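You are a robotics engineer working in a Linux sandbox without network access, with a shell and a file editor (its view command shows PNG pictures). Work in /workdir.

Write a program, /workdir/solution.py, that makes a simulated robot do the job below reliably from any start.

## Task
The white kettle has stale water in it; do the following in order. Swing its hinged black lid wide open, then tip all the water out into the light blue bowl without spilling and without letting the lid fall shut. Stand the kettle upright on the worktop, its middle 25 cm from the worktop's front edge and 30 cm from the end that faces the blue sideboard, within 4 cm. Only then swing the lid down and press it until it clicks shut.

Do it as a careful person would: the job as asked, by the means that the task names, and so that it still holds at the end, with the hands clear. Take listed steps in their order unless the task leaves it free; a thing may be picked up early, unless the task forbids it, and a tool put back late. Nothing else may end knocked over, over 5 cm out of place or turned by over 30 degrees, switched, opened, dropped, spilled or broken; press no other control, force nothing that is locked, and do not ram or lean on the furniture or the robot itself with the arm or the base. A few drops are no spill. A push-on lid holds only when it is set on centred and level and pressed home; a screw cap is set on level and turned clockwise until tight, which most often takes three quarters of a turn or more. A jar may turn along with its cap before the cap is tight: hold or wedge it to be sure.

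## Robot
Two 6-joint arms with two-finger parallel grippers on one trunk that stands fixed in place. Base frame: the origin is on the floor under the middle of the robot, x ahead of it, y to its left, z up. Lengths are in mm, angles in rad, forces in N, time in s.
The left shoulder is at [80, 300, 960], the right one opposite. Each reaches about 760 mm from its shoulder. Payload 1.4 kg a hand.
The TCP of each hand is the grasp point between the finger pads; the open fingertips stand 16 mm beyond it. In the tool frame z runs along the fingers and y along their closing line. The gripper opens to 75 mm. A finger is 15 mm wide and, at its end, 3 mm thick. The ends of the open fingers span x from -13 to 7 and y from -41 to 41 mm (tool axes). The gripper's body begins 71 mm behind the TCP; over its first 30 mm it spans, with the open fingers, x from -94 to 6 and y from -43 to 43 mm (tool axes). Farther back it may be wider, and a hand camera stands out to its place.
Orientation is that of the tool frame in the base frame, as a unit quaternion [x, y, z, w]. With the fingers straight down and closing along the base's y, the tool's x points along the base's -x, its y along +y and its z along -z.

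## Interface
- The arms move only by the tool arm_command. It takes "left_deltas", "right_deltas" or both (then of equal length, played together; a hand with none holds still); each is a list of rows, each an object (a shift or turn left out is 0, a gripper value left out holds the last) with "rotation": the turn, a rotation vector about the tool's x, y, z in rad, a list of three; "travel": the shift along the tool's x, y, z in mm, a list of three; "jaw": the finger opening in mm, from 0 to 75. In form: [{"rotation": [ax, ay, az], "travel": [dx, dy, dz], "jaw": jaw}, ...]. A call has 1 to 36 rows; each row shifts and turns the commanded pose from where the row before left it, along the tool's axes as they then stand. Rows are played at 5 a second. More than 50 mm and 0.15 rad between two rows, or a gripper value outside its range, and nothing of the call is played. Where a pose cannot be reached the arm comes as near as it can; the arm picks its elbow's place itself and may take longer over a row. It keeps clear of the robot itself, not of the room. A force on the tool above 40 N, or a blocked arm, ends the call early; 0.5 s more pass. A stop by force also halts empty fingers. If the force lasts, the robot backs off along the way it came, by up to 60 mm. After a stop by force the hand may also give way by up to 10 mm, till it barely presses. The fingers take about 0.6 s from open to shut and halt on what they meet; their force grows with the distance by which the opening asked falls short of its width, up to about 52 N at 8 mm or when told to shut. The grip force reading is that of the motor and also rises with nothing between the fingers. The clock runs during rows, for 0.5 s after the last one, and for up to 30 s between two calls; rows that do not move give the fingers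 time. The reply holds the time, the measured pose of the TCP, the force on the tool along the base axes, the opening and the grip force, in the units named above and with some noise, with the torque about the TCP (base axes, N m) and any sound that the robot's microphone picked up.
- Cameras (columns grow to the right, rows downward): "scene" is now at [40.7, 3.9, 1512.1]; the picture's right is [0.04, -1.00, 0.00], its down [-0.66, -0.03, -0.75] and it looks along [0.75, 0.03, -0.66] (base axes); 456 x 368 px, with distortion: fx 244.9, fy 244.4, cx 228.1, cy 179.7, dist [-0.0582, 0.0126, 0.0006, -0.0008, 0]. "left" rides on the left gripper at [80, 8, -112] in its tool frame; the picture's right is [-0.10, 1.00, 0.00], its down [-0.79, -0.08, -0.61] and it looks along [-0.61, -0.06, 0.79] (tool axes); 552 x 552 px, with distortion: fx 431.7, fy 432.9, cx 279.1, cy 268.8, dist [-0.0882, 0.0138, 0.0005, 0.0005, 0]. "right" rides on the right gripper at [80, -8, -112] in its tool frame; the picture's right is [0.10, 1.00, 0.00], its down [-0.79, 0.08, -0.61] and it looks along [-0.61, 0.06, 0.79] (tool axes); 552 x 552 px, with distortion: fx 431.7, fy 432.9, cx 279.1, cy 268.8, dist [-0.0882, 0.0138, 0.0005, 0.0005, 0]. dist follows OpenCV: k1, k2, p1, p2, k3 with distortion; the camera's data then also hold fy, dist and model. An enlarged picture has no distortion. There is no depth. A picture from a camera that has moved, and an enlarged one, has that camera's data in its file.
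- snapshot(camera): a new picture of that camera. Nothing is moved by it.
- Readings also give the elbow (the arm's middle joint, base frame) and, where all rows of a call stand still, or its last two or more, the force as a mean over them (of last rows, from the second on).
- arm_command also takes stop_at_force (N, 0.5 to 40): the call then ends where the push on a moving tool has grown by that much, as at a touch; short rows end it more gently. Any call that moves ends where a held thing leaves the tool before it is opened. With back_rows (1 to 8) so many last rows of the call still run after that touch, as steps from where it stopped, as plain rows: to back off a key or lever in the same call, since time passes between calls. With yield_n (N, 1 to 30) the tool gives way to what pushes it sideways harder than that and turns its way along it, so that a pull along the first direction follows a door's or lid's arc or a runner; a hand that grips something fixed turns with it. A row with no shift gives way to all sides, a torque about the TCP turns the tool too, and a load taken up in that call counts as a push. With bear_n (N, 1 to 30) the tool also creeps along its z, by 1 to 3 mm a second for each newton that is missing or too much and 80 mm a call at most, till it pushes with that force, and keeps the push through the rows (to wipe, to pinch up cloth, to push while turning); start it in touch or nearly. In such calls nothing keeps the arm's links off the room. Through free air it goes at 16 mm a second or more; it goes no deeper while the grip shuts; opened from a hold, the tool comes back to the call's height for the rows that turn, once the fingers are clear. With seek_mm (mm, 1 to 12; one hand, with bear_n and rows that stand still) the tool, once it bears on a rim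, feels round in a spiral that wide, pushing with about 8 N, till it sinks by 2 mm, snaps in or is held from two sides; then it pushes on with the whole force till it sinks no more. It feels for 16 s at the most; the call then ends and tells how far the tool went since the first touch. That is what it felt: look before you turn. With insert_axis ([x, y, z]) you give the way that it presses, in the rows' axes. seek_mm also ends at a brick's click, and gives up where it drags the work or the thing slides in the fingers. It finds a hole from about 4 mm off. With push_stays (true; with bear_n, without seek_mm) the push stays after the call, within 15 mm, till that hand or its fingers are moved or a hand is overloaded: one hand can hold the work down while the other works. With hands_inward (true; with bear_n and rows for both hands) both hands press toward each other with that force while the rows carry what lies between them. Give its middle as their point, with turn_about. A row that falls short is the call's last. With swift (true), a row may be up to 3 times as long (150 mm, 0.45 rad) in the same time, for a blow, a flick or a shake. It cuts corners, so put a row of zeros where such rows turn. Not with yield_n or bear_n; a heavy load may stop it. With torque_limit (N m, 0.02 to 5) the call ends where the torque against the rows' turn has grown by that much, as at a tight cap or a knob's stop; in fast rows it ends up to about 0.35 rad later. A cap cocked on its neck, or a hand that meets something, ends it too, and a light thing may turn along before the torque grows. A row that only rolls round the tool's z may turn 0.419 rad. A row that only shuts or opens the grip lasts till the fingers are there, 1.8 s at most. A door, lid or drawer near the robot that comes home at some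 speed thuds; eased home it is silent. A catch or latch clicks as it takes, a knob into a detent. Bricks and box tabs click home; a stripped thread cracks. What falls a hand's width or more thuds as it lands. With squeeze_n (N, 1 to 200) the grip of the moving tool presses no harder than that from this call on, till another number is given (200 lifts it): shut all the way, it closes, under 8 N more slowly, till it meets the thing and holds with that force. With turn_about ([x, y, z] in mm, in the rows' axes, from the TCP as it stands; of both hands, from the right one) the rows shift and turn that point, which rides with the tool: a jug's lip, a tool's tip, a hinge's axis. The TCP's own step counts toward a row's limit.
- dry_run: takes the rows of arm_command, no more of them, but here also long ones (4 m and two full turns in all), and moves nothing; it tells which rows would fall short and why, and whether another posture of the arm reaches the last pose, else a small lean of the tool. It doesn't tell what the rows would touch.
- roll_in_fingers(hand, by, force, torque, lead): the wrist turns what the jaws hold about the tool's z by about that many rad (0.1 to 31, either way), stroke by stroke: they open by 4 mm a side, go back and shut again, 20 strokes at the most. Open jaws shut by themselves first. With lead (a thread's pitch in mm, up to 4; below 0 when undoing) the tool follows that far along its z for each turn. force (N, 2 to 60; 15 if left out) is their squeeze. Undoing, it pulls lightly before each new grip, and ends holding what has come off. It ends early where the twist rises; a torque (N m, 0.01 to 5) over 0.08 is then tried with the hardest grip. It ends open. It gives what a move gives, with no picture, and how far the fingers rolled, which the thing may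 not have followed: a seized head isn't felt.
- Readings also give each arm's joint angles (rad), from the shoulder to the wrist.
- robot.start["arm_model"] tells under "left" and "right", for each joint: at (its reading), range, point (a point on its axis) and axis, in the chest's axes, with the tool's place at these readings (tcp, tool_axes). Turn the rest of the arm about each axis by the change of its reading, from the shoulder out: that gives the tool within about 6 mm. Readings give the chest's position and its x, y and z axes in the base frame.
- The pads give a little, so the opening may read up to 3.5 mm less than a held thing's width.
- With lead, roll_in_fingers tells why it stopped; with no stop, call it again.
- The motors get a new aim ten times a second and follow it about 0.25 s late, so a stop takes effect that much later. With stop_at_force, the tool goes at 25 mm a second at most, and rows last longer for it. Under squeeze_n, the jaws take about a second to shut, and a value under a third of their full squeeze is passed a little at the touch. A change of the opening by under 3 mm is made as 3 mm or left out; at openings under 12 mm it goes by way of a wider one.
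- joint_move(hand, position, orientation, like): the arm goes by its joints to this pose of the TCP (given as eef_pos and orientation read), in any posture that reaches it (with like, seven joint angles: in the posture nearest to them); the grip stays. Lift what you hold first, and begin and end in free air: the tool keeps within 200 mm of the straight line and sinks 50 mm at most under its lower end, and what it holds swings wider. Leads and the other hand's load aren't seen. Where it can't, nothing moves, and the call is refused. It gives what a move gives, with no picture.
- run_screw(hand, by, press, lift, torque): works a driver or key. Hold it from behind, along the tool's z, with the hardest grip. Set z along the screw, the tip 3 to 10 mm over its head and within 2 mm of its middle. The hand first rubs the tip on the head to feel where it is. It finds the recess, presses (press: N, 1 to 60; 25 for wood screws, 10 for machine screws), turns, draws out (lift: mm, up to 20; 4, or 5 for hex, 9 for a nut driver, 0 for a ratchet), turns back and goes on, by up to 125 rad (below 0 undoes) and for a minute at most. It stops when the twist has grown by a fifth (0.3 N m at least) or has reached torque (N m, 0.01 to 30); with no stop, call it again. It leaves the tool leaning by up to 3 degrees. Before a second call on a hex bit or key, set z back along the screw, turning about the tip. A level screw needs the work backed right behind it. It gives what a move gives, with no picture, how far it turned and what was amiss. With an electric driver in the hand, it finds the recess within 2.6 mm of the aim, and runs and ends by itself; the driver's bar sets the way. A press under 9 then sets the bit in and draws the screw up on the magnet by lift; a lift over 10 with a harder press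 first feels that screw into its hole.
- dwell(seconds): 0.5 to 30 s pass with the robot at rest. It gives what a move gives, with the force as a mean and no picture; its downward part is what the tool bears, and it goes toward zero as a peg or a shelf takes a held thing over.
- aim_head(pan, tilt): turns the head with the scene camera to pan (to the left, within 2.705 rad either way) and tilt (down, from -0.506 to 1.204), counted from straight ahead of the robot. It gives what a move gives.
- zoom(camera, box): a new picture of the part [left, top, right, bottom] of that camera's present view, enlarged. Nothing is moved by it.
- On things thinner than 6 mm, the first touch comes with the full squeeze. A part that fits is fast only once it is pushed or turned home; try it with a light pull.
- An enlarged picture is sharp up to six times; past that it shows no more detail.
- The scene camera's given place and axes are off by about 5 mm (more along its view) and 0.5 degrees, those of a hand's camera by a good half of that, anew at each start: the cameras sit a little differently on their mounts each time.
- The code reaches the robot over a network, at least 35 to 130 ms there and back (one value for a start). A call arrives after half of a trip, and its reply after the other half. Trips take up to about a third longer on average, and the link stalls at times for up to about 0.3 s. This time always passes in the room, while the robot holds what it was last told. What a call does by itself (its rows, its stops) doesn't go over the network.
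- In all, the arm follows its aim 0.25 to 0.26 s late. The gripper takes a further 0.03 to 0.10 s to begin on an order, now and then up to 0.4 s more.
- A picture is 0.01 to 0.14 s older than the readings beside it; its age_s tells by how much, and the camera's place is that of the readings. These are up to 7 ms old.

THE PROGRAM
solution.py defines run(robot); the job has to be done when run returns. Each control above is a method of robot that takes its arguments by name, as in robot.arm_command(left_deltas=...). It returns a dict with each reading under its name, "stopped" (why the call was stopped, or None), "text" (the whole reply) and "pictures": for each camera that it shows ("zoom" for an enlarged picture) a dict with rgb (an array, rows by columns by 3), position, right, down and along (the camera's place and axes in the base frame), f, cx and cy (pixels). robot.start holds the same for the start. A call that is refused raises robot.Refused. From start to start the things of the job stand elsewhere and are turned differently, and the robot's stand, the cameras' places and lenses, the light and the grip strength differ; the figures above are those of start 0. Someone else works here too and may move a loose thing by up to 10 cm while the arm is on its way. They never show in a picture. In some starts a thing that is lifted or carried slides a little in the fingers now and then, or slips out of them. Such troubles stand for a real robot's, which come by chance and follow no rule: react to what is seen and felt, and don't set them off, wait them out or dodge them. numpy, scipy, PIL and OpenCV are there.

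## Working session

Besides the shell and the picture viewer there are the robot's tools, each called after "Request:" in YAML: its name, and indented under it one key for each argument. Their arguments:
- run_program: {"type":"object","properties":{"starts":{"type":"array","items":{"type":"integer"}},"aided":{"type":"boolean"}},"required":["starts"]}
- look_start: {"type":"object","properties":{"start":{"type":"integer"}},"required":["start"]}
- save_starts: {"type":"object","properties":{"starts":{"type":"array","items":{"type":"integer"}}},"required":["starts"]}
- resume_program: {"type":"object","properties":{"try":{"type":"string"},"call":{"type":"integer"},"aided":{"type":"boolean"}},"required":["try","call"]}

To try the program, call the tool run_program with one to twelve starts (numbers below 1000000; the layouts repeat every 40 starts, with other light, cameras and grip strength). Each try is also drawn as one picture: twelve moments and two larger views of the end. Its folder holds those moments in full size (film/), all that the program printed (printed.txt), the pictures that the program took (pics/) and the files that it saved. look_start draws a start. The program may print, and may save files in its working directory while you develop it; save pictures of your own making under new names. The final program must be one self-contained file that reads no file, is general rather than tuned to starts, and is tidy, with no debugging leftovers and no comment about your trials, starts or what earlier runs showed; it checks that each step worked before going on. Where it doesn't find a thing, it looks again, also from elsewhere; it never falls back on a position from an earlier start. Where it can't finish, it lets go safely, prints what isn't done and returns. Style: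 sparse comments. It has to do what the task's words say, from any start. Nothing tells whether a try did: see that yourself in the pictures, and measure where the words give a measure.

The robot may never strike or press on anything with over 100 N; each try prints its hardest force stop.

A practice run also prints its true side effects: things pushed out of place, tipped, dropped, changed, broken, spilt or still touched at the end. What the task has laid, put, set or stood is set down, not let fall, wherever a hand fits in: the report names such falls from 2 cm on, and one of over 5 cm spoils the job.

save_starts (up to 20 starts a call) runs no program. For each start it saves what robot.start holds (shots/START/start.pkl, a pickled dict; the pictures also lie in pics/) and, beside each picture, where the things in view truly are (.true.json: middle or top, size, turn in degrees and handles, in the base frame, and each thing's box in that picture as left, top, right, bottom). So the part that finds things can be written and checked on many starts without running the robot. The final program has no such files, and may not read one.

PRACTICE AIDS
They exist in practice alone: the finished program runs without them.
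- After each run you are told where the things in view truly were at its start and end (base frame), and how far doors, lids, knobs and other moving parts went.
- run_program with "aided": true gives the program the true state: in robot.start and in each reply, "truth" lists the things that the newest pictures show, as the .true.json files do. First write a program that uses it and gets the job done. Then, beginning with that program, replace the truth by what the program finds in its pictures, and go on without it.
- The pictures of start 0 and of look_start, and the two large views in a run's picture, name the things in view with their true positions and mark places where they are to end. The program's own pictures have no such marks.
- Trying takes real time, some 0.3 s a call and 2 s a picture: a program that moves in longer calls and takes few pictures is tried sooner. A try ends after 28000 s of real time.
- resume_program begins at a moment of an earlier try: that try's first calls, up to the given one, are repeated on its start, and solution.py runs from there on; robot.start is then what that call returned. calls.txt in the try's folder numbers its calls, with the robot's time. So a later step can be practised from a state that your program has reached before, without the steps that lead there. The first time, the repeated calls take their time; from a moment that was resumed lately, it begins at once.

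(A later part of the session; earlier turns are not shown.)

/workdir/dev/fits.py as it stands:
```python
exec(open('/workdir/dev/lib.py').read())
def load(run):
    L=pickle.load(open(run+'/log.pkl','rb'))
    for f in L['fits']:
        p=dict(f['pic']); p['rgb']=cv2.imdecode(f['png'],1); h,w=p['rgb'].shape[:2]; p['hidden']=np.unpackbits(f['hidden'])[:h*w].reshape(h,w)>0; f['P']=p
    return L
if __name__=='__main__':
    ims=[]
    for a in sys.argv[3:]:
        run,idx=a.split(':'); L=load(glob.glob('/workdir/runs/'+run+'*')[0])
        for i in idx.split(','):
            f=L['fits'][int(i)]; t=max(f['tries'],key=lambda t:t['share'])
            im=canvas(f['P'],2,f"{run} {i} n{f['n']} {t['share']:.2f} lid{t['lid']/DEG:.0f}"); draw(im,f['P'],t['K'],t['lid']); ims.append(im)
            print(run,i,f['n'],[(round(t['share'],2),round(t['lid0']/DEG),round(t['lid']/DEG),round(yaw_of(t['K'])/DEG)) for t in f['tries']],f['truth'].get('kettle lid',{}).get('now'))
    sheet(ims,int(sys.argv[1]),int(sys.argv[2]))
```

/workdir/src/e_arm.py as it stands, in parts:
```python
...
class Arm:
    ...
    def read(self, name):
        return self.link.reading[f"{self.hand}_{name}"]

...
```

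```bash
cd /workdir && grep -v '^   #' runs/025_start0/printed.txt | cut -c1-200; echo; grep -v '^   #' runs/025_start13/printed.txt | cut -c1-200
```

```text
  find_worktop [433. 469.] score 0.73 0.0
  find_bowl [ 556. -194.] score 0.61 [549.0, -199.0, 951.0]
LOOK K(587,296,0 y6 t0) lid 0 shares [0.6, 0.59, 0.53] goal [683. 169.] off 152 ready -1.34 | true (585,284,0 y7 t0) lid -0.0
TWIST left(560,241,0 y-91 t0)
  sight shares [0.84, 0.83, 0.8] moved [  1 -14   2][-4  0  0]
  sight shares [0.86, 0.85, 0.84] moved [-1  0  3][0 0 0]
  find_bowl [ 557. -194.] score 0.62 [549.0, -199.0, 951.0]
LOOK K(585,249,0 y-86 t0) lid 0 shares [0.76, 0.57, 0.55] goal [683. 169.] off 118 ready -0.37 | true (579,236,0 y-86 t0) lid -0.0
TWIST left(555,219,0 y-110 t0)
  sight shares [0.85, 0.84, 0.82] moved [-12 -20  20][ 0 -2 -2]
  sight shares [0.81, 0.79, 0.76] moved [ 1  1 -1][0 0 0]
  find_bowl [ 557. -194.] score 0.61 [549.0, -199.0, 951.0]
LOOK K(566,219,0 y-110 t0) lid 0 shares [0.83, 0.6, 0.6] goal [683. 169.] off 127 ready 1.00 | true (559,205,0 y-110 t0) lid -0.0
OPEN_LID 
  sight shares [0.81, 0.8, 0.79] moved [-12 -21  21][ 0 -2 -2]
  sight shares [0.77, 0.77, 0.76] moved [ 1  3 -2][0 0 0]
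  find_bowl [ 557. -194.] score 0.61 [549.0, -199.0, 951.0]
LOOK K(566,216,0 y-113 t0) lid 82 shares [0.76, 0.76, 0.76] goal [683. 169.] off 127 ready 0.99 | true (559,202,0 y-114 t0) lid 82.0
POUR 
TAKE_UP 
  sight shares [0.76, 0.74, 0.72] moved [ -2 -19  12][3 0 0]
  sight shares [0.7, 0.61, 0.6] moved [1 0 1][ 0  0 -1]
  watch K(583,216,13 y-119 t3) lip-bowl [ 67. 470. 212.] shares [0.74] ls 0.74 moved [ 27 -14  16][ 3  1 -6] | true (581,203,3 y-119 t3) err [-2 10 12][ 1 -1  1] lid 82.0
  watch K(545,207,33 y-116 t12) lip-bowl [ 62. 479. 215.] shares [0.72, 0.57, 0.57] ls 0.47 moved [ -2   2 -32][-3 13  2] | true (544,195,20 y-119 t15) err [-12  10  19][ 2 -3  3] lid 81.7
  watch K(564,215,124 y-121 t2) lip-bowl [ 55. 481. 318.] shares [0.72] ls 0.72 moved [ 4  1 -2][ 0  2 -2] | true (566,205,111 y-122 t4) err [-9  9 16][ 1 -2  2] lid 81.8
  find_bowl [ 557. -195.] score 0.81 [549.0, -199.0, 951.0]
  plan_pour [122.5  36.    0. ] 109.0
  watch K(564,-363,132 y-94 t21) lip-bowl [ 27. -24. 286.] shares [0.78, 0.67, 0.42] ls 0.19 moved [ 17  -7 -12][-4 14 -4] | true (562,-372,128 y-95 t22) err [0 7 6][1 0 1] lid 81.5
  find_bowl [ 556. -195.] score 0.76 [549.0, -199.0, 951.0]
  watch K(622,-390,90 y-102 t40) lip-bowl [ 18. -19. 197.] shares [0.56] ls 0.48 moved [ 4 -1  0][ 0 -1 -1] | true (619,-400,87 y-103 t41) err [2 8 5][1 0 1] lid 81.3
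  find_bowl [ 556. -195.] score 0.74 [549.0, -199.0, 951.0]
  watch K(625,-403,69 y-104 t53) lip-bowl [  4. -15. 130.] shares [0.58] ls 0.55 moved [-1  0  3][1 0 0] | true (624,-411,65 y-104 t54) err [1 8 6][1 0 0] lid 81.1
  find_bowl [ 555. -193.] score 0.73 [549.0, -198.0, 951.0]
  watch K(624,-400,99 y-112 t66) lip-bowl [-10. -10. 114.] shares [0.56] ls 0.57 moved [-11   5   4][1 3 1] | true (623,-405,92 y-111 t66) err [3 6 5][ 0 -1 -1] lid 81.0
  find_bowl [ 553. -181.] score 0.69 [547.0, -186.0, 951.0]
  watch K(633,-399,131 y-128 t79) lip-bowl [  0. -23. 103.] shares [0.8] ls 0.81 moved [-8  5  1][1 2 1] | true (636,-409,130 y-131 t80) err [-4 10  6][1 1 0] lid 81.0
  watch K(638,-404,208 y-154 t95) lip-bowl [ 27. -35. 128.] shares [0.77] ls 0.76 moved [ 5 -2  4][ 0 -2  0] | true (636,-413,203 y-155 t96) err [0 9 6][0 0 1] lid 81.1
  watch K(627,-396,203 y-158 t98) lip-bowl [ 16. -32. 112.] shares [0.74] ls 0.76 moved [-2  1  0][0 0 0] | true (626,-406,198 y-160 t98) err [-1 11  7][1 0 1] lid 81.1
  watch K(622,-386,215 y-165 t103) lip-bowl [ 14. -31. 107.] shares [0.76] ls 0.74 moved [-1  1  1][0 0 0] | true (620,-395,209 y-166 t103) err [0 9 6][0 0 1] lid 81.1
  watch K(615,-378,232 y-172 t109) lip-bowl [ 15. -33. 106.] shares [0.75] ls 0.68 moved [-1 -1  1][0 0 0] | true (614,-387,227 y-173 t110) err [-1 10  6][0 0 1] lid 81.2
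  watch K(591,-344,129 y-93 t21) lip-bowl [  7. -26. 288.] shares [0.73] ls 0.76 moved [ -8   6 -10][-1  1  2] | true (591,-354,123 y-95 t22) err [-3  7  8][1 0 2] lid 81.4
STAND_DOWN (543,289,0 y-100 t0) 
  watch K(525,292,122 y-101 t3) lip-bowl [-18. 560. 315.] shares [0.76] ls 0.67 moved [-6 11 -9][-2 -1 -1] | true (529,281,109 y-101 t4) err [-8  6 15][ 1 -1  1] lid 81.8
  watch K(541,290,35 y-100 t0) lip-bowl [  3. 551. 231.] shares [0.73] ls 0.64 moved [-1  1 -1][0 0 0] | true (544,278,22 y-100 t2) err [-6  7 15][ 1 -1  0] lid 81.8
  watch K(544,290,20 y-100 t1) lip-bowl [  3. 549. 217.] shares [0.72] ls 0.64 moved [0 0 0][0 0 0] | true (546,278,8 y-101 t1) err [-7  8 14][ 1 -1  1] lid 81.8
  find_bowl [ 553. -179.] score 0.62 [546.0, -184.0, 951.0]
LOOK K(547,296,0 y-98 t0) lid 82 shares [0.76, 0.75, 0.75] goal [683. 169.] off 178 ready -0.93 | true (542,281,0 y-99 t0) lid 82.0
CARRY 
TAKE_UP 
  sight shares [0.86, 0.85, 0.85] moved [-11 -15  13][-1 -3 -2]
  sight shares [0.71, 0.7, 0.69] moved [-2  2 -3][0 0 0]
  watch K(533,299,14 y-94 t5) lip-bowl [ -5. 547. 214.] shares [0.55] ls 0.63 moved [-10  -8  18][4 3 4] | true (548,276,0 y-92 t0) err [-2 11 18][ 4  3 -2] lid 82.0
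  watch K(536,296,31 y-92 t1) lip-bowl [-18. 554. 227.] shares [0.61] ls 0.64 moved [-6 -3 -1][ 0 -1  1] | true (547,276,15 y-92 t3) err [-10   9  21][3 0 0] lid 81.8
STAND_DOWN (685,183,0 y-100 t0) 
  watch K(533,291,30 y-91 t1) lip-bowl [-20. 553. 225.] shares [0.7] ls 0.68 moved [-2 -1 -2][-1  1  2] | true (547,276,15 y-92 t3) err [-12   8  19][2 1 2] lid 81.8
  watch K(692,181,33 y-101 t2) lip-bowl [150. 444. 228.] shares [0.59] ls 0.64 moved [ 4  2 -4][-1 -1 -1] | true (697,166,18 y-101 t3) err [-8  8 18][ 2 -1  0] lid 81.8
  watch K(689,182,20 y-101 t0) lip-bowl [151. 440. 216.] shares [0.56] ls 0.63 moved [2 0 0][0 0 0] | true (693,165,5 y-100 t2) err [-6  9 18][ 2 -1  0] lid 81.8
  find_bowl [ 553. -179.] score 0.62 [546.0, -184.0, 951.0]
LOOK K(701,181,0 y-100 t0) lid 82 shares [0.74, 0.73, 0.63] goal [683. 169.] off 16 ready -1.14 | true (692,168,0 y-101 t0) lid 81.8
SHUT_LID 
  sight shares [0.81, 0.79, 0.79] moved [-16 -16  13][-1 -1 -1]
  sight shares [0.73, 0.73, 0.71] moved [ 1  3 -2][0 0 0]
  find_bowl [ 553. -179.] score 0.63 [546.0, -184.0, 951.0]
LOOK K(706,178,0 y-99 t0) lid 0 shares [0.77, 0.76, 0.59] goal [683. 169.] off 21 ready -1.14 | true (696,165,0 y-100 t0) lid -0.0
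Done: the kettle is empty, stands on its place, and its lid has clicked shut.

  find_worktop [426. 344.] score 0.70 0.5
  find_bowl [ 724. -296.] score 0.48 [721.0, -295.0, 951.0]
LOOK K(634,66,0 y162 t0) lid 0 shares [0.77, 0.6, 0.6] goal [679.  46.] off 63 ready -7.46 | true (632,70,0 y162 t0) lid -0.0
TWIST left(634,66,0 y-130 t0)
  sight shares [0.74, 0.72, 0.6] moved [10 -6  0][ 0  1 -2]
  sight shares [0.61, 0.61, 0.56] moved [-1  0  0][0 0 0]
  find_bowl [ 724. -297.] score 0.49 [721.0, -295.0, 951.0]
LOOK K(637,60,0 y-130 t0) lid 0 shares [0.82, 0.82, 0.59] goal [679.  46.] off 50 ready 1.00 | true (635,59,0 y-130 t0) lid -0.0
OPEN_LID 
  sight shares [0.88, 0.85, 0.82] moved [15 -9  3][ 0  1 -1]
  sight shares [0.76, 0.73, 0.72] moved [-3  0  1][0 0 0]
  find_bowl [ 724. -297.] score 0.48 [721.0, -295.0, 951.0]
LOOK K(643,56,0 y-131 t0) lid 82 shares [0.76, 0.72, 0.72] goal [679.  46.] off 45 ready 1.18 | true (642,56,0 y-131 t0) lid 81.9
POUR 
TAKE_UP 
  sight shares [0.74, 0.74, 0.73] moved [-5  3  7][-2 -1  0]
  sight shares [0.69, 0.68, 0.67] moved [ 1  0 -2][0 0 0]
  watch K(658,50,12 y-133 t3) lip-bowl [-18. 398. 212.] shares [0.67] ls 0.62 moved [  9 -15  16][ 2 -2 -2] | true (661,50,3 y-134 t2) err [-14   0  12][ 0 -3  1] lid 82.0
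  watch K(652,47,32 y-132 t1) lip-bowl [-13. 404. 227.] shares [0.63] ls 0.60 moved [ -4   1 -10][0 2 2] | true (655,49,21 y-134 t6) err [-21   2  16][ 0 -5  2] lid 81.8
  watch K(632,38,118 y-132 t0) lip-bowl [-37. 396. 314.] shares [0.66] ls 0.61 moved [-2  4 -2][0 0 1] | true (635,37,107 y-135 t6) err [-26   5  18][ 0 -6  4] lid 81.8
  find_bowl [ 723. -298.] score 0.75 [721.0, -295.0, 951.0]
  plan_pour [107.5  36.   22. ] 105.0
  watch K(693,-452,133 y-111 t19) lip-bowl [ -5. -18. 294.] shares [0.68] ls 0.73 moved [ 8  8 -5][ 0  5 -1] | true (689,-454,129 y-113 t18) err [-13  10   2][-2 -3  4] lid 81.5
  find_bowl [ 723. -298.] score 0.82 [721.0, -295.0, 951.0]
  watch K(694,-507,89 y-117 t39) lip-bowl [-16. -27. 195.] shares [0.62] ls 0.54 moved [-1 -1 -6][ 2  5 -4] | true (695,-513,83 y-119 t38) err [-9  8  3][-1 -1  2] lid 81.3
  find_bowl [ 723. -298.] score 0.84 [721.0, -295.0, 951.0]
  watch K(701,-530,86 y-126 t55) lip-bowl [-13. -27. 140.] shares [0.66, 0.64, 0.55] ls 0.52 moved [ 0  0 -4][ 3  6 -5] | true (701,-533,83 y-126 t55) err [-3  4  2][ 0 -1  1] lid 81.1
  find_bowl [ 723. -299.] score 0.81 [721.0, -295.0, 951.0]
  watch K(726,-529,124 y-137 t71) lip-bowl [-16. -19. 127.] shares [0.72] ls 0.69 moved [-2  5 -1][1 0 1] | true (721,-537,122 y-139 t71) err [-1  7  4][ 1 -1  2] lid 81.0
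  find_bowl [ 723. -299.] score 0.79 [721.0, -295.0, 951.0]
  watch K(721,-528,147 y-150 t81) lip-bowl [-18. -21. 112.] shares [0.8] ls 0.76 moved [-3  3 -3][1 1 0] | true (718,-535,150 y-153 t82) err [-2  7  1][1 0 1] lid 81.0
  watch K(723,-525,180 y-164 t91) lip-bowl [-12. -26. 112.] shares [0.84] ls 0.80 moved [ 2  0 -2][-1  0  0] | true (718,-528,183 y-166 t92) err [2 4 1][1 0 1] lid 81.0
  watch K(716,-514,208 y-174 t99) lip-bowl [-14. -25. 114.] shares [0.79] ls 0.76 moved [-1  1 -2][0 0 0] | true (712,-515,211 y-175 t99) err [ 1  2 -2][0 0 1] lid 81.1
  watch K(716,-505,214 y-179 t103) lip-bowl [-15. -23. 106.] shares [0.79] ls 0.74 moved [-1  1 -1][0 0 0] | true (712,-505,217 y180 t103) err [ 1  1 -2][0 0 1] lid 81.1
  watch K(713,-501,219 y178 t105) lip-bowl [-16. -24. 105.] shares [0.77] ls 0.75 moved [-1  1  0][0 0 0] | true (709,-502,222 y177 t105) err [ 2  1 -2][0 0 1] lid 81.1
  watch K(689,-482,127 y-112 t22) lip-bowl [-12. -41. 283.] shares [0.64, 0.62, 0.61] ls 0.52 moved [ -1 -14  -9][-3  2 -2] | true (691,-489,119 y-109 t20) err [-7 10  7][-1 -4 -2] lid 81.4
STAND_DOWN (659,46,0 y-120 t0) 
  watch K(656,35,123 y-118 t2) lip-bowl [-34. 410. 318.] shares [0.58] ls 0.48 moved [-8 -5 -7][-2 -1  2] | true (657,31,111 y-118 t6) err [-24   2  18][ 1 -6  1] lid 81.7
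  watch K(656,39,35 y-120 t2) lip-bowl [-20. 411. 229.] shares [0.61] ls 0.56 moved [ 4 -4 -2][-1  2  0] | true (658,38,24 y-121 t7) err [-20   1  16][ 0 -5  1] lid 81.8
  watch K(658,45,16 y-120 t1) lip-bowl [-21. 413. 212.] shares [0.65] ls 0.59 moved [ 2 -1 -2][0 1 0] | true (661,45,6 y-121 t5) err [-17   1  13][ 0 -4  1] lid 81.7
  find_bowl [ 725. -297.] score 0.49 [721.0, -295.0, 951.0]
LOOK K(666,46,0 y-120 t0) lid 82 shares [0.82, 0.78, 0.73] goal [679.  46.] off 23 ready 1.18 | true (665,46,0 y-119 t0) lid 81.7
CARRY 
TAKE_UP 
  sight shares [0.7, 0.69, 0.68] moved [-5  1  5][-2 -1 -1]
  sight shares [0.65, 0.64, 0.64] moved [ 0  2 -1][0 0 0]
  watch K(670,45,11 y-112 t3) lip-bowl [-35. 412. 210.] shares [0.69, 0.64, 0.55] ls 0.38 moved [-17   0  14][ 1 -3  8] | true (674,43,1 y-112 t1) err [-16   0  12][ 0 -3  0] lid 81.8
  watch K(670,43,33 y-112 t1) lip-bowl [-28. 416. 229.] shares [0.69] ls 0.64 moved [-4  1 -6][-1  0  1] | true (674,43,22 y-112 t3) err [-20   0  14][ 0 -4  1] lid 81.8
STAND_DOWN (683,59,0 y-110 t0) 
  watch K(670,43,32 y-112 t1) lip-bowl [-26. 416. 228.] shares [0.7] ls 0.66 moved [ 2  0 -1][0 0 0] | true (674,43,22 y-112 t3) err [-18   0  13][ 0 -4  1] lid 81.8
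  watch K(685,60,37 y-110 t0) lip-bowl [-12. 432. 233.] shares [0.72] ls 0.69 moved [ 1  0 -2][0 0 0] | true (687,59,29 y-111 t4) err [-17   0  11][ 0 -4  0] lid 81.8
  watch K(687,62,13 y-110 t1) lip-bowl [ -9. 433. 210.] shares [0.74] ls 0.72 moved [ 1  0 -2][0 1 0] | true (690,62,5 y-111 t4) err [-16   0  11][ 0 -4  0] lid 81.7
  find_bowl [ 725. -297.] score 0.49 [721.0, -295.0, 951.0]
LOOK K(698,64,0 y-110 t0) lid 82 shares [0.8, 0.76, 0.75] goal [679.  46.] off 15 ready 0.92 | true (698,64,0 y-109 t0) lid 82.0
SHUT_LID 
  sight shares [0.78, 0.78, 0.78] moved [ 1  0 -3][0 1 3]
  sight shares [0.71, 0.7, 0.69] moved [-1  1  1][0 0 0]
  find_bowl [ 724. -297.] score 0.49 [721.0, -295.0, 951.0]
LOOK K(695,64,0 y-108 t0) lid 0 shares [0.82, 0.6, 0.58] goal [679.  46.] off 13 ready 0.63 | true (695,62,0 y-108 t0) lid -0.0
Done: the kettle is empty, stands on its place, and its lid has clicked shut.
```

View /workdir/runs/025_start0/film.png

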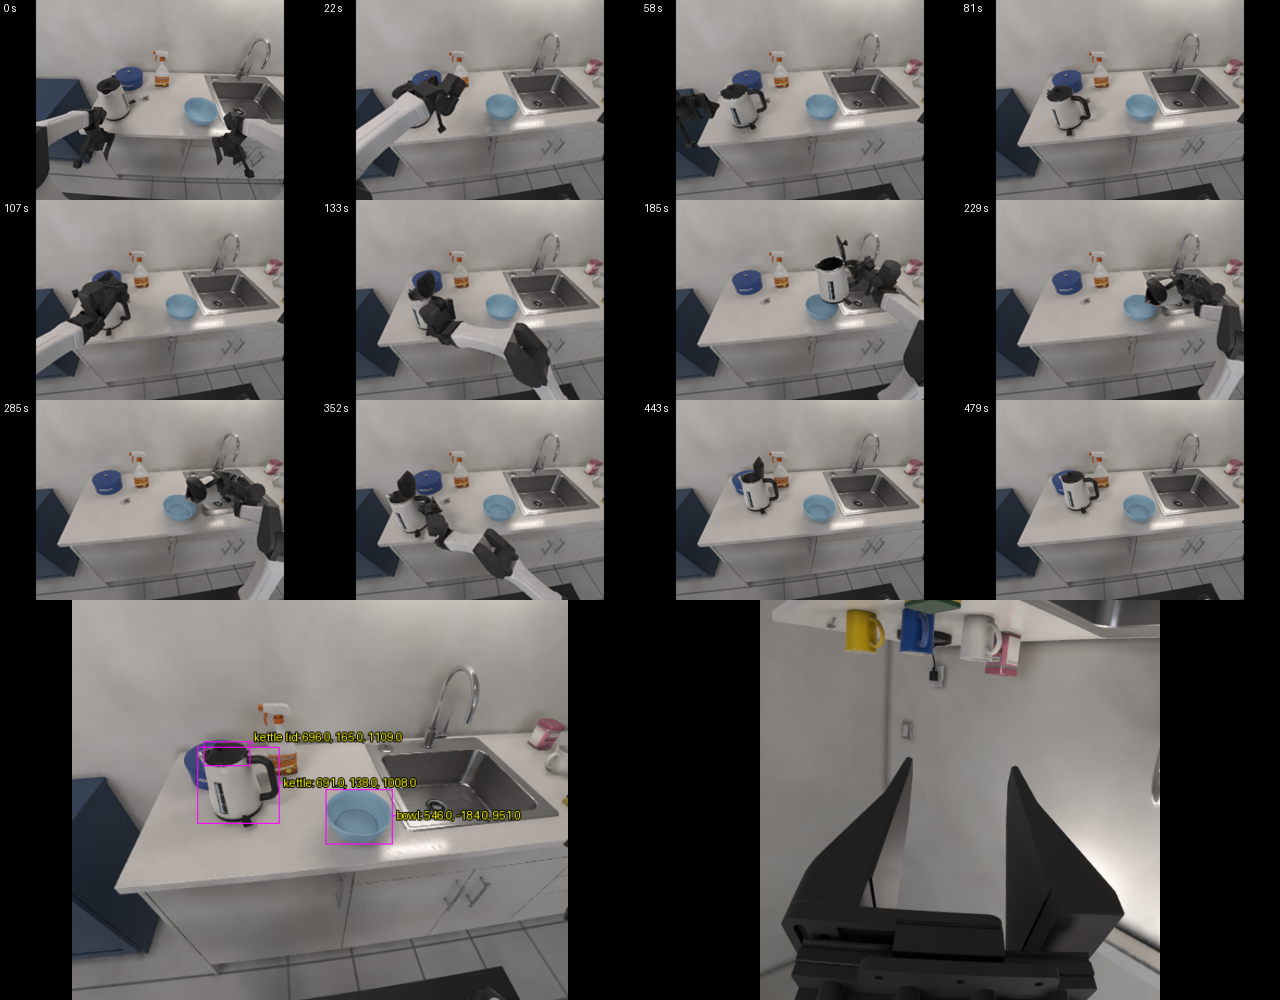

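```bash
cd /workdir && awk '/^POUR/,/^STAND_DOWN/' runs/025_start0/printed.txt | cut -c1-150 | awk '!/^   #/ || (NR<32) || (NR>62 && NR<150)' | sed 's/ r 0r//' | cut -c1-135
```

```text
POUR 
TAKE_UP 
   #58 t126 r 31r p[ 387  106 1052] e[ 1 -3  1][0 0 0] ld0.00 lag4 F[-1 -8 -2] w74.9
   #59 t127 r 4r p[ 414  106 1048] e[-3 -2  1][0 0 0] ld0.00 lag4 F[-3 -7 -2] w74.9
  sight shares [0.76, 0.74, 0.72] moved [ -2 -19  12][3 0 0]
   #61 t131 r 4r p[ 469   90 1042] e[-4 -1  0][0 0 0] ld0.00 lag4 F[-3 -6 -1] w74.9
  sight shares [0.7, 0.61, 0.6] moved [1 0 1][ 0  0 -1]
   #63 t134 r 4r p[ 509   90 1038] e[-3  0  2][0 0 0] ld0.00 lag4 F[-4 -5  0] w46.9
   #64 t136 r 7r p[ 553   91 1028] e[-3  4  0][0 0 1] ld0.00 lag8 F[-7 -6 -2] w46.9
   #65 t137 r 1r p[ 554   91 1027] e[-3  4 -1][-1  0  1] ld0.00 lag8 F[-7 -5  0] w22.1
  watch K(583,216,13 y-119 t3) lip-bowl [ 67. 470. 212.] shares [0.74] ls 0.74 moved [ 27 -14  16][ 3  1 -6] | true (581,203,3 y-119 t3
   #67 t138 p[ 554   91 1028] e[-2  4 -2][-2  1  1] ld0.11 lag17 F[-7 -8 -3] w21.8 | z3 t2 ln115 lid81.9 b26 p9
   #68 t139 p[ 554   90 1030] e[-2  4 -2][-2  1  1] ld0.22 lag31 F[-4 -4 -3] w21.8 | z3 t2 ln108 lid81.9 b26 p8
   #69 t140 p[ 555   90 1030] e[-2  4 -2][-2  1  1] ld0.33 lag46 F[-3 -2 -4] w21.8 | z3 t2 ln93 lid81.9 b26 p8
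   #70 t141 p[ 555   90 1031] e[-2  3 -3][-2  1  1] ld0.44 lag62 F[ -8 -10  -8] w21.8 | z3 t2 ln107 lid81.9 b26 p8
   #71 t141 p[ 556   90 1033] e[-1  3 -3][-2  1  1] ld0.55 lag77 F[-7 -8 -8] w21.8 | z3 t2 ln88 lid81.9 b26 p8
   #72 t142 p[ 556   89 1034] e[-1  2 -3][-1  1  1] ld0.66 lag93 F[ -6  -6 -10] w21.8 | z3 t3 ln90 lid81.9 b26 p8
   #73 t143 p[ 557   88 1038] e[ 0  1 -1][-1  1  1] ld0.77 lag106 F[ 4  5 -8] w21.8 | z5 t4 ln76 lid81.9 b26 p7
   #74 t144 p[ 558   89 1040] e[1 2 0][-1  1  1] ld0.88 lag120 F[ -6  -6 -12] w21.8 | z6 t5 ln73 lid81.8 b26 p5
   #75 t145 p[ 560   90 1048] e[3 3 6][1 0 1] ld0.99 lag129 F[ -5  -7 -13] w21.8 | z12 t9 ln71 lid81.8 b26 p0
   #76 t145 p[ 561   93 1058] e[ 4  6 15][ 2 -1  0] ld1.10 lag136 F[ -8 -10 -15] w21.8 | z19 t15 ln67 lid81.8 b26 p-7
   #77 t146 p[ 561   91 1058] e[ 5  3 14][ 2 -1  0] ld1.09 lag132 F[ -3  -4 -13] w21.8 | z20 t15 ln67 lid81.8 b26 p-6
   #78 t147 p[ 560   92 1060] e[ 5  2 14][ 3 -1  0] ld1.07 lag128 F[ 8 11 -8] w21.8 | z19 t15 ln65 lid81.7 b26 p-7
   #79 t148 p[ 559   93 1059] e[ 4  2 13][ 3 -1  0] ld1.06 lag125 F[ -1  -2 -10] w21.8 | z19 t15 ln62 lid81.7 b27 p-7
   #80 t149 p[ 557   93 1061] e[ 3  1 13][ 2 -1  0] ld1.04 lag120 F[ -7 -10 -14] w21.8 | z19 t14 ln59 lid81.7 b27 p-6
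   #81 t149 p[ 555   94 1062] e[ 2  0 13][ 2 -1  0] ld1.02 lag116 F[ -2  -1 -10] w21.8 | z18 t15 ln54 lid81.7 b27 p-7
   #82 t150 p[ 554   94 1063] e[ 2 -1 14][ 2 -1 -1] ld1.00 lag112 F[ -4  -6 -11] w21.8 | z19 t15 ln53 lid81.7 b27 p-7
   #83 t151 p[ 552   96 1066] e[ 1 -1 15][ 2 -1  0] ld0.98 lag107 F[ -2  -3 -12] w21.8 | z20 t15 ln49 lid81.7 b27 p-6
  watch K(545,207,33 y-116 t12) lip-bowl [ 62. 479. 215.] shares [0.72, 0.57, 0.57] ls 0.47 moved [ -2   2 -32][-3 13  2] | true (544,1
   #85 t156 p[ 552   97 1067] e[ 0 -1  2][0 0 0] ld0.96 lag110 F[ -2  -4 -10] w21.4 | z19 t15 ln44 lid81.6 b27 p-6
   #86 t157 p[ 549   96 1072] e[-1 -2 -9][-2  1  0] ld0.97 lag120 F[ -4  -5 -13] w21.4 | z20 t15 ln37 lid81.6 b27 p-7
  watch K(564,215,124 y-121 t2) lip-bowl [ 55. 481. 318.] shares [0.72] ls 0.72 moved [ 4  1 -2][ 0  2 -2] | true (566,205,111 y-122 t4
  find_bowl [ 557. -195.] score 0.81 [549.0, -199.0, 951.0]
  plan_pour [122.5  36.    0. ] 109.0
   #117 t181 p[ 588 -278 1179] e[-4  0 -7][0 1 0] ld1.16 lag129 F[ -7   2 -15] w21.4 | z119 t14 ln-9 lid81.6 b26 p-12
   #118 t182 p[ 588 -294 1191] e[-6  0  4][0 0 0] ld1.17 lag115 F[ -6   1 -12] w21.4 | z131 t14 ln-15 lid81.6 b27 p-11
   #119 t183 p[ 591 -310 1189] e[-4  0  0][0 0 0] ld1.18 lag114 F[ -9   3 -15] w21.4 | z128 t15 ln-14 lid81.6 b26 p-12
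   #120 t184 p[ 593 -324 1190] e[-4  1  0][0 0 0] ld1.19 lag109 F[ -7   1 -11] w21.4 | z129 t15 ln-14 lid81.6 b26 p-12
   #121 t184 p[ 596 -341 1191] e[-2  0  0][0 0 0] ld1.20 lag105 F[ -9   2 -14] w21.4 | z129 t16 ln-15 lid81.6 b26 p-12
   #122 t185 p[ 597 -356 1191] e[-2  1 -1][0 0 0] ld1.20 lag101 F[ -7   2 -12] w21.4 | z129 t16 ln-15 lid81.6 b26 p-12
   #123 t186 p[ 600 -372 1193] e[-1  0  0][0 0 0] ld1.20 lag97 F[ -7   3 -12] w21.4 | z130 t17 ln-16 lid81.6 b27 p-12
   #124 t187 p[ 601 -387 1194] e[-1  0  0][0 0 0] ld1.20 lag93 F[ -8   4 -14] w21.4 | z131 t18 ln-16 lid81.6 b26 p-12
   #125 t188 p[ 603 -402 1194] e[-1  1 -1][0 0 0] ld1.20 lag90 F[ -7   4 -13] w21.4 | z130 t18 ln-16 lid81.5 b26 p-12
   #126 t189 p[ 605 -419 1196] e[-1  0  0][0 0 0] ld1.21 lag86 F[-10   4 -14] w21.4 | z128 t22 ln6 lid81.1 b26 p-21
  watch K(564,-363,132 y-94 t21) lip-bowl [ 27. -24. 286.] shares [0.78, 0.67, 0.42] ls 0.19 moved [ 17  -7 -12][-4 14 -4] | true (562,
  find_bowl [ 556. -195.] score 0.76 [549.0, -199.0, 951.0]
   #129 t193 p[ 605 -416 1206] e[ 0  0 10][-1 -1  0] ld1.21 lag74 F[ 1  0 -5] w21.4 | z134 t23 ln-7 lid81.4 b26 p-21
   #130 t194 p[ 604 -414 1202] e[0 1 6][ 0 -1  0] ld1.20 lag75 F[ 4 -2 -7] w21.4 | z128 t24 ln-14 lid81.4 b26 p-21
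   #131 t195 p[ 603 -413 1201] e[0 0 5][ 0 -1  0] ld1.18 lag74 F[ 2  3 -6] w21.4 | z126 t25 ln-22 lid81.4 b26 p-21
   #132 t196 p[ 602 -412 1198] e[0 0 3][0 0 0] ld1.17 lag75 F[-3  4 -8] w21.4 | z121 t27 ln-28 lid81.4 b25 p-21
   #133 t197 p[ 601 -410 1195] e[0 0 2][ 0 -1  0] ld1.18 lag75 F[ 3  0 -7] w21.4 | z119 t29 ln-34 lid81.4 b25 p-21
   #134 t198 p[ 600 -409 1194] e[-1  0  2][0 0 0] ld1.17 lag75 F[ 1  1 -8] w21.4 | z116 t30 ln-35 lid81.4 b25 p-21
   #135 t198 p[ 600 -408 1192] e[0 0 2][0 0 0] ld1.17 lag75 F[ 0  0 -7] w21.4 | z115 t31 ln-36 lid81.4 b25 p-21
   #136 t199 p[ 600 -408 1187] e[ 0  0 -1][0 0 0] ld1.16 lag77 F[ 4 -1 -8] w21.4 | z109 t32 ln-35 lid81.4 b25 p-21
   #137 t200 p[ 599 -407 1187] e[-1  0  1][0 0 0] ld1.16 lag76 F[-2  2 -8] w21.4 | z109 t34 ln-36 lid81.4 b26 p-21
   #138 t201 p[ 600 -407 1184] e[ 0 -1  0][0 0 0] ld1.16 lag77 F[ 0  1 -8] w21.4 | z106 t35 ln-36 lid81.4 b25 p-21
   #139 t202 p[ 598 -406 1184] e[ 0 -1  1][0 0 0] ld1.16 lag75 F[ 3 -1 -9] w21.4 | z105 t36 ln-36 lid81.4 b25 p-21
   #140 t202 p[ 599 -405 1183] e[0 0 2][0 0 0] ld1.16 lag75 F[ 0  1 -7] w21.4 | z104 t38 ln-36 lid81.3 b25 p-21
   #141 t203 p[ 598 -404 1179] e[ 0 -1  0][0 1 0] ld1.16 lag76 F[ 2  1 -8] w21.4 | z100 t38 ln-36 lid81.3 b25 p-21
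   #142 t204 p[ 599 -404 1174] e[ 2 -1 -3][1 1 0] ld1.17 lag76 F[ 1  0 -7] w21.4 | z96 t39 ln-36 lid81.3 b26 p-21
   #143 t205 p[ 599 -404 1170] e[ 3 -3 -6][1 2 0] ld1.18 lag76 F[ 0  0 -7] w21.4 | z90 t39 ln-35 lid81.3 b25 p-21
   #144 t206 p[ 600 -402 1166] e[ 4 -2 -8][1 2 0] ld1.21 lag76 F[-4  2 -8] w21.4 | z87 t41 ln-34 lid81.3 b26 p-21
  watch K(622,-390,90 y-102 t40) lip-bowl [ 18. -19. 197.] shares [0.56] ls 0.48 moved [ 4 -1  0][ 0 -1 -1] | true (619,-400,87 y-103 t
  find_bowl [ 556. -195.] score 0.74 [549.0, -199.0, 951.0]
   #147 t207 p[ 600 -402 1158] e[  5  -5 -13][2 4 0] ld1.26 lag77 F[-4  3 -7] w21.4 | z79 t41 ln-33 lid81.3 b26 p-21
   #148 t208 p[ 600 -401 1156] e[  6  -6 -14][ 2  4 -1] ld1.32 lag77 F[  4  -2 -10] w21.4 | z76 t43 ln-32 lid81.3 b26 p-21
   #149 t209 p[ 599 -398 1155] e[  7  -6 -16][ 2  5 -1] ld1.39 lag78 F[ 0  0 -9] w21.4 | z76 t44 ln-32 lid81.2 b26 p-21
   #150 t209 p[ 599 -395 1154] e[  8  -5 -18][2 5 0] ld1.47 lag80 F[ 2 -2 -9] w21.4 | z76 t46 ln-32 lid81.2 b26 p-21
   #151 t210 p[ 599 -393 1155] e[  9  -6 -18][ 2  5 -1] ld1.56 lag82 F[ 3 -3 -9] w21.4 | z76 t48 ln-32 lid81.2 b25 p-21
   #152 t211 p[ 598 -390 1152] e[ 10  -5 -23][2 6 0] ld1.60 lag85 F[  7  -5 -11] w21.4 | z74 t50 ln-31 lid81.2 b25 p-21
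   #153 t212 p[ 597 -386 1144] e[ 11  -5 -31][2 7 0] ld1.60 lag89 F[  6  -4 -12] w21.4 | z67 t51 ln-30 lid81.2 b26 p-21
   #154 t213 p[ 595 -382 1140] e[ 11  -4 -36][3 8 1] ld1.60 lag89 F[ 2  0 -8] w21.4 | z64 t52 ln-30 lid81.2 b26 p-21
   #155 t213 p[ 593 -378 1140] e[ 11  -3 -37][3 8 1] ld1.60 lag90 F[  5  -5 -11] w21.4 | z65 t54 ln-30 lid81.1 b25 p-21
  watch K(625,-403,69 y-104 t53) lip-bowl [  4. -15. 130.] shares [0.58] ls 0.55 moved [-1  0  3][1 0 0] | true (624,-411,65 y-104 t54)
  find_bowl [ 555. -193.] score 0.73 [549.0, -198.0, 951.0]
   #158 t215 p[ 592 -376 1141] e[ 10  -3 -36][2 8 1] ld1.60 lag88 F[  3  -2 -10] w21.1 | z66 t54 ln-29 lid81.1 b25 p-21
   #159 t215 p[ 591 -374 1140] e[ 10  -2 -37][2 8 2] ld1.60 lag89 F[  3  -2 -11] w21.1 | z66 t55 ln-29 lid81.1 b26 p-21
   #160 t216 p[ 590 -372 1142] e[  9  -1 -35][2 8 2] ld1.60 lag88 F[  8  -5 -11] w21.1 | z68 t57 ln-29 lid81.1 b26 p-21
   #161 t217 p[ 590 -370 1142] e[  9  -1 -35][2 7 2] ld1.60 lag89 F[  6  -5 -11] w21.1 | z69 t57 ln-29 lid81.1 b25 p-21
   #162 t218 p[ 588 -368 1143] e[  8   0 -34][2 7 2] ld1.60 lag89 F[  6  -6 -11] w21.1 | z72 t58 ln-30 lid81.1 b26 p-21
   #163 t219 p[ 587 -366 1144] e[  8   1 -33][1 7 2] ld1.60 lag89 F[  4  -4 -11] w20.5 | z67 t56 ln-28 lid81.2 b25 p-21
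   #164 t219 p[ 584 -363 1146] e[  7   2 -32][1 7 2] ld1.60 lag88 F[ 6 -4 -9] w20.5 | z71 t58 ln-28 lid81.1 b25 p-21
   #165 t220 p[ 583 -361 1147] e[  7   2 -31][1 7 2] ld1.60 lag88 F[ 6 -4 -9] w20.5 | z72 t59 ln-28 lid81.1 b25 p-21
   #166 t221 p[ 582 -360 1149] e[  6   2 -30][1 6 2] ld1.60 lag88 F[  5  -4 -11] w20.5 | z75 t60 ln-29 lid81.1 b25 p-21
   #167 t222 p[ 581 -358 1150] e[  6   2 -29][1 6 2] ld1.60 lag88 F[  6  -4 -12] w20.5 | z77 t60 ln-29 lid81.1 b25 p-21
   #168 t222 p[ 580 -357 1150] e[  6   2 -29][1 6 2] ld1.60 lag89 F[  5  -2 -10] w20.5 | z78 t61 ln-29 lid81.1 b25 p-21
   #169 t223 p[ 578 -355 1152] e[  6   2 -28][1 6 2] ld1.60 lag89 F[  6  -6 -11] w20.5 | z82 t63 ln-29 lid81.0 b25 p-21
   #170 t224 p[ 577 -353 1154] e[  5   2 -26][1 6 2] ld1.60 lag90 F[  4  -3 -11] w20.5 | z84 t63 ln-29 lid81.0 b25 p-21
   #171 t225 p[ 576 -353 1155] e[  6   1 -25][1 5 2] ld1.60 lag91 F[  7  -4 -11] w20.5 | z87 t64 ln-29 lid81.0 b25 p-21
   #172 t226 p[ 574 -349 1158] e[  4   3 -23][1 5 2] ld1.60 lag91 F[  7  -6 -12] w20.5 | z92 t66 ln-30 lid81.0 b25 p-20
  watch K(624,-400,99 y-112 t66) lip-bowl [-10. -10. 114.] shares [0.56] ls 0.57 moved [-11   5   4][1 3 1] | true (623,-405,92 y-111 t
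  find_bowl [ 553. -181.] score 0.69 [547.0, -186.0, 951.0]
   #175 t227 p[ 573 -349 1159] e[  4   3 -23][1 6 2] ld1.60 lag88 F[  3  -1 -10] w20.5 | z92 t65 ln-30 lid81.0 b25 p-21
   #176 t228 p[ 573 -348 1159] e[  4   3 -23][1 6 2] ld1.60 lag87 F[  6  -5 -11] w20.5 | z94 t66 ln-30 lid81.0 b25 p-21
   #177 t229 p[ 574 -348 1159] e[  4   3 -23][1 6 2] ld1.60 lag86 F[  2  -2 -11] w20.5 | z96 t67 ln-31 lid81.0 b25 p-20
   #178 t229 p[ 574 -348 1159] e[  4   2 -24][2 7 2] ld1.60 lag84 F[ 0 -1 -9] w20.5 | z96 t67 ln-31 lid81.0 b25 p-20
   #179 t230 p[ 574 -348 1160] e[  5   2 -24][2 7 2] ld1.60 lag81 F[ 0  0 -8] w20.5 | z98 t68 ln-30 lid81.0 b24 p-21
   #180 t231 p[ 574 -348 1160] e[  6   1 -24][1 6 2] ld1.60 lag81 F[  3  -2 -10] w20.5 | z99 t69 ln-31 lid81.0 b25 p-21
   #181 t232 p[ 574 -347 1158] e[  7   0 -25][2 6 1] ld1.60 lag82 F[ 2 -3 -9] w20.5 | z98 t70 ln-31 lid81.0 b25 p-21
   #182 t233 p[ 574 -345 1156] e[  8   0 -28][2 6 1] ld1.60 lag86 F[  4  -2 -10] w20.5 | z97 t70 ln-31 lid81.0 b25 p-20
   #183 t233 p[ 574 -344 1157] e[  9  -1 -28][2 6 1] ld1.60 lag88 F[  3  -2 -10] w20.5 | z99 t71 ln-31 lid81.0 b25 p-21
   #184 t234 p[ 572 -343 1156] e[  9  -2 -28][2 6 1] ld1.60 lag92 F[  8  -7 -12] w20.5 | z101 t73 ln-31 lid81.0 b24 p-21
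   #185 t235 p[ 570 -340 1158] e[  8  -1 -27][2 5 1] ld1.60 lag94 F[ -2   1 -10] w20.5 | z104 t74 ln-31 lid81.0 b24 p-21
   #186 t236 p[ 568 -338 1160] e[  7   0 -25][1 5 1] ld1.60 lag96 F[  6  -4 -13] w20.5 | z108 t75 ln-32 lid81.0 b25 p-20
   #187 t237 p[ 565 -335 1165] e[  6   1 -20][1 4 2] ld1.60 lag94 F[ 10  -5 -11] w20.5 | z115 t76 ln-32 lid81.0 b25 p-21
   #188 t238 p[ 562 -331 1169] e[  3   2 -17][0 3 1] ld1.60 lag95 F[  5  -4 -11] w20.5 | z123 t78 ln-33 lid81.0 b24 p-21
   #189 t238 p[ 560 -329 1173] e[  3   3 -14][0 2 1] ld1.60 lag95 F[  7  -5 -11] w20.5 | z130 t80 ln-33 lid81.0 b25 p-20
  watch K(633,-399,131 y-128 t79) lip-bowl [  0. -23. 103.] shares [0.8] ls 0.81 moved [-8  5  1][1 2 1] | true (636,-409,130 y-131 t80
   #191 t239 p[ 560 -329 1173] e[  3   2 -14][1 3 2] ld1.60 lag97 F[  5  -2 -10] w20.5 | z131 t80 ln-34 lid81.0 b25 p-21
   #192 t240 p[ 558 -328 1175] e[  2   2 -13][0 3 1] ld1.60 lag98 F[  5  -4 -11] w20.5 | z135 t81 ln-34 lid81.0 b25 p-20
   #193 t241 p[ 556 -328 1177] e[  1   3 -11][0 3 2] ld1.60 lag99 F[  4  -3 -10] w20.5 | z139 t82 ln-34 lid81.0 b24 p-21
   #194 t242 p[ 556 -328 1179] e[  1   2 -10][0 2 1] ld1.60 lag100 F[  6  -4 -10] w20.5 | z143 t83 ln-35 lid81.0 b25 p-21
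   #195 t243 p[ 553 -326 1183] e[ 0  2 -6][0 1 1] ld1.60 lag100 F[  4  -3 -10] w20.5 | z152 t85 ln-35 lid81.0 b24 p-20
   #196 t243 p[ 551 -324 1186] e[ 0  2 -4][0 0 1] ld1.60 lag101 F[ 2 -3 -9] w20.5 | z157 t86 ln-36 lid81.0 b24 p-20
   #197 t244 p[ 550 -323 1189] e[-1  1 -1][0 0 1] ld1.60 lag102 F[ 6 -3 -9] w20.5 | z164 t88 ln-36 lid81.0 b24 p-21
   #198 t245 p[ 545 -319 1196] e[-4  2  5][-1 -2  1] ld1.58 lag100 F[ 5 -2 -9] w20.5 | z176 t90 ln-38 lid81.0 b24 p-21
   #199 t246 p[ 543 -317 1198] e[-5  3  7][-1 -3  0] ld1.55 lag101 F[  4  -2 -10] w20.5 | z182 t91 ln-38 lid81.0 b25 p-20
   #200 t247 p[ 539 -314 1204] e[-7  3 12][-1 -4  0] ld1.51 lag98 F[  6  -4 -10] w20.5 | z192 t94 ln-39 lid81.0 b24 p-20
   #201 t247 p[ 536 -313 1209] e[-9  3 16][-2 -6  0] ld1.44 lag94 F[  7  -2 -12] w20.5 | z202 t95 ln-40 lid81.1 b25 p-20
   #202 t248 p[ 536 -311 1208] e[-7  3 16][-2 -5  0] ld1.36 lag91 F[  0  -1 -10] w20.5 | z203 t96 ln-40 lid81.1 b25 p-21
  watch K(638,-404,208 y-154 t95) lip-bowl [ 27. -35. 128.] shares [0.77] ls 0.76 moved [ 5 -2  4][ 0 -2  0] | true (636,-413,203 y-155
  watch K(627,-396,203 y-158 t98) lip-bowl [ 16. -32. 112.] shares [0.74] ls 0.76 moved [-2  1  0][0 0 0] | true (626,-406,198 y-160 t9
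  watch K(622,-386,215 y-165 t103) lip-bowl [ 14. -31. 107.] shares [0.76] ls 0.74 moved [-1  1  1][0 0 0] | true (620,-395,209 y-166 t
  watch K(615,-378,232 y-172 t109) lip-bowl [ 15. -33. 106.] shares [0.75] ls 0.68 moved [-1 -1  1][0 0 0] | true (614,-387,227 y-173 t
  watch K(591,-344,129 y-93 t21) lip-bowl [  7. -26. 288.] shares [0.73] ls 0.76 moved [ -8   6 -10][-1  1  2] | true (591,-354,123 y-9
STAND_DOWN (543,289,0 y-100 t0) 
```

```bash
cd /workdir && python3 - <<'E'
exec(open('/workdir/dev/fits.py').read().split("if __name__")[0])
for r in ('025_start0','025_start13'):
    L=load('runs/'+r)
    print(r,[(i,f['n'],f['tries'][0]['search']) for i,f in enumerate(L['fits'])])
E
```

```text
025_start0 [(0, 9, 0), (1, 12, 51), (2, 14, 22), (3, 26, 0), (4, 28, 51), (5, 30, 22), (6, 41, 0), (7, 43, 51), (8, 45, 22), (9, 57, 0), (10, 60, 51), (11, 62, 22), (12, 66, 45), (13, 84, 15), (14, 92, 15), (15, 127, 15), (16, 145, 15), (17, 156, 15), (18, 173, 15), (19, 190, 15), (20, 203, 15), (21, 211, 15), (22, 219, 15), (23, 227, 15), (24, 271, 15), (25, 309, 15), (26, 320, 15), (27, 324, 15), (28, 344, 0), (29, 347, 51), (30, 349, 22), (31, 353, 45), (32, 370, 15), (33, 371, 15), (34, 391, 15), (35, 395, 15), (36, 412, 0), (37, 414, 51), (38, 416, 22), (39, 428, 0)]
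025_start13 [(0, 9, 0), (1, 11, 51), (2, 13, 22), (3, 25, 0), (4, 27, 51), (5, 29, 22), (6, 41, 0), (7, 44, 51), (8, 46, 22), (9, 50, 45), (10, 67, 15), (11, 75, 15), (12, 107, 15), (13, 122, 15), (14, 136, 15), (15, 161, 15), (16, 176, 15), (17, 188, 15), (18, 197, 15), (19, 205, 15), (20, 209, 15), (21, 251, 15), (22, 282, 15), (23, 293, 15), (24, 297, 15), (25, 314, 0), (26, 317, 51), (27, 319, 22), (28, 323, 45), (29, 338, 15), (30, 339, 15), (31, 343, 15), (32, 346, 15), (33, 363, 0), (34, 365, 51), (35, 367, 22), (36, 379, 0)]
```

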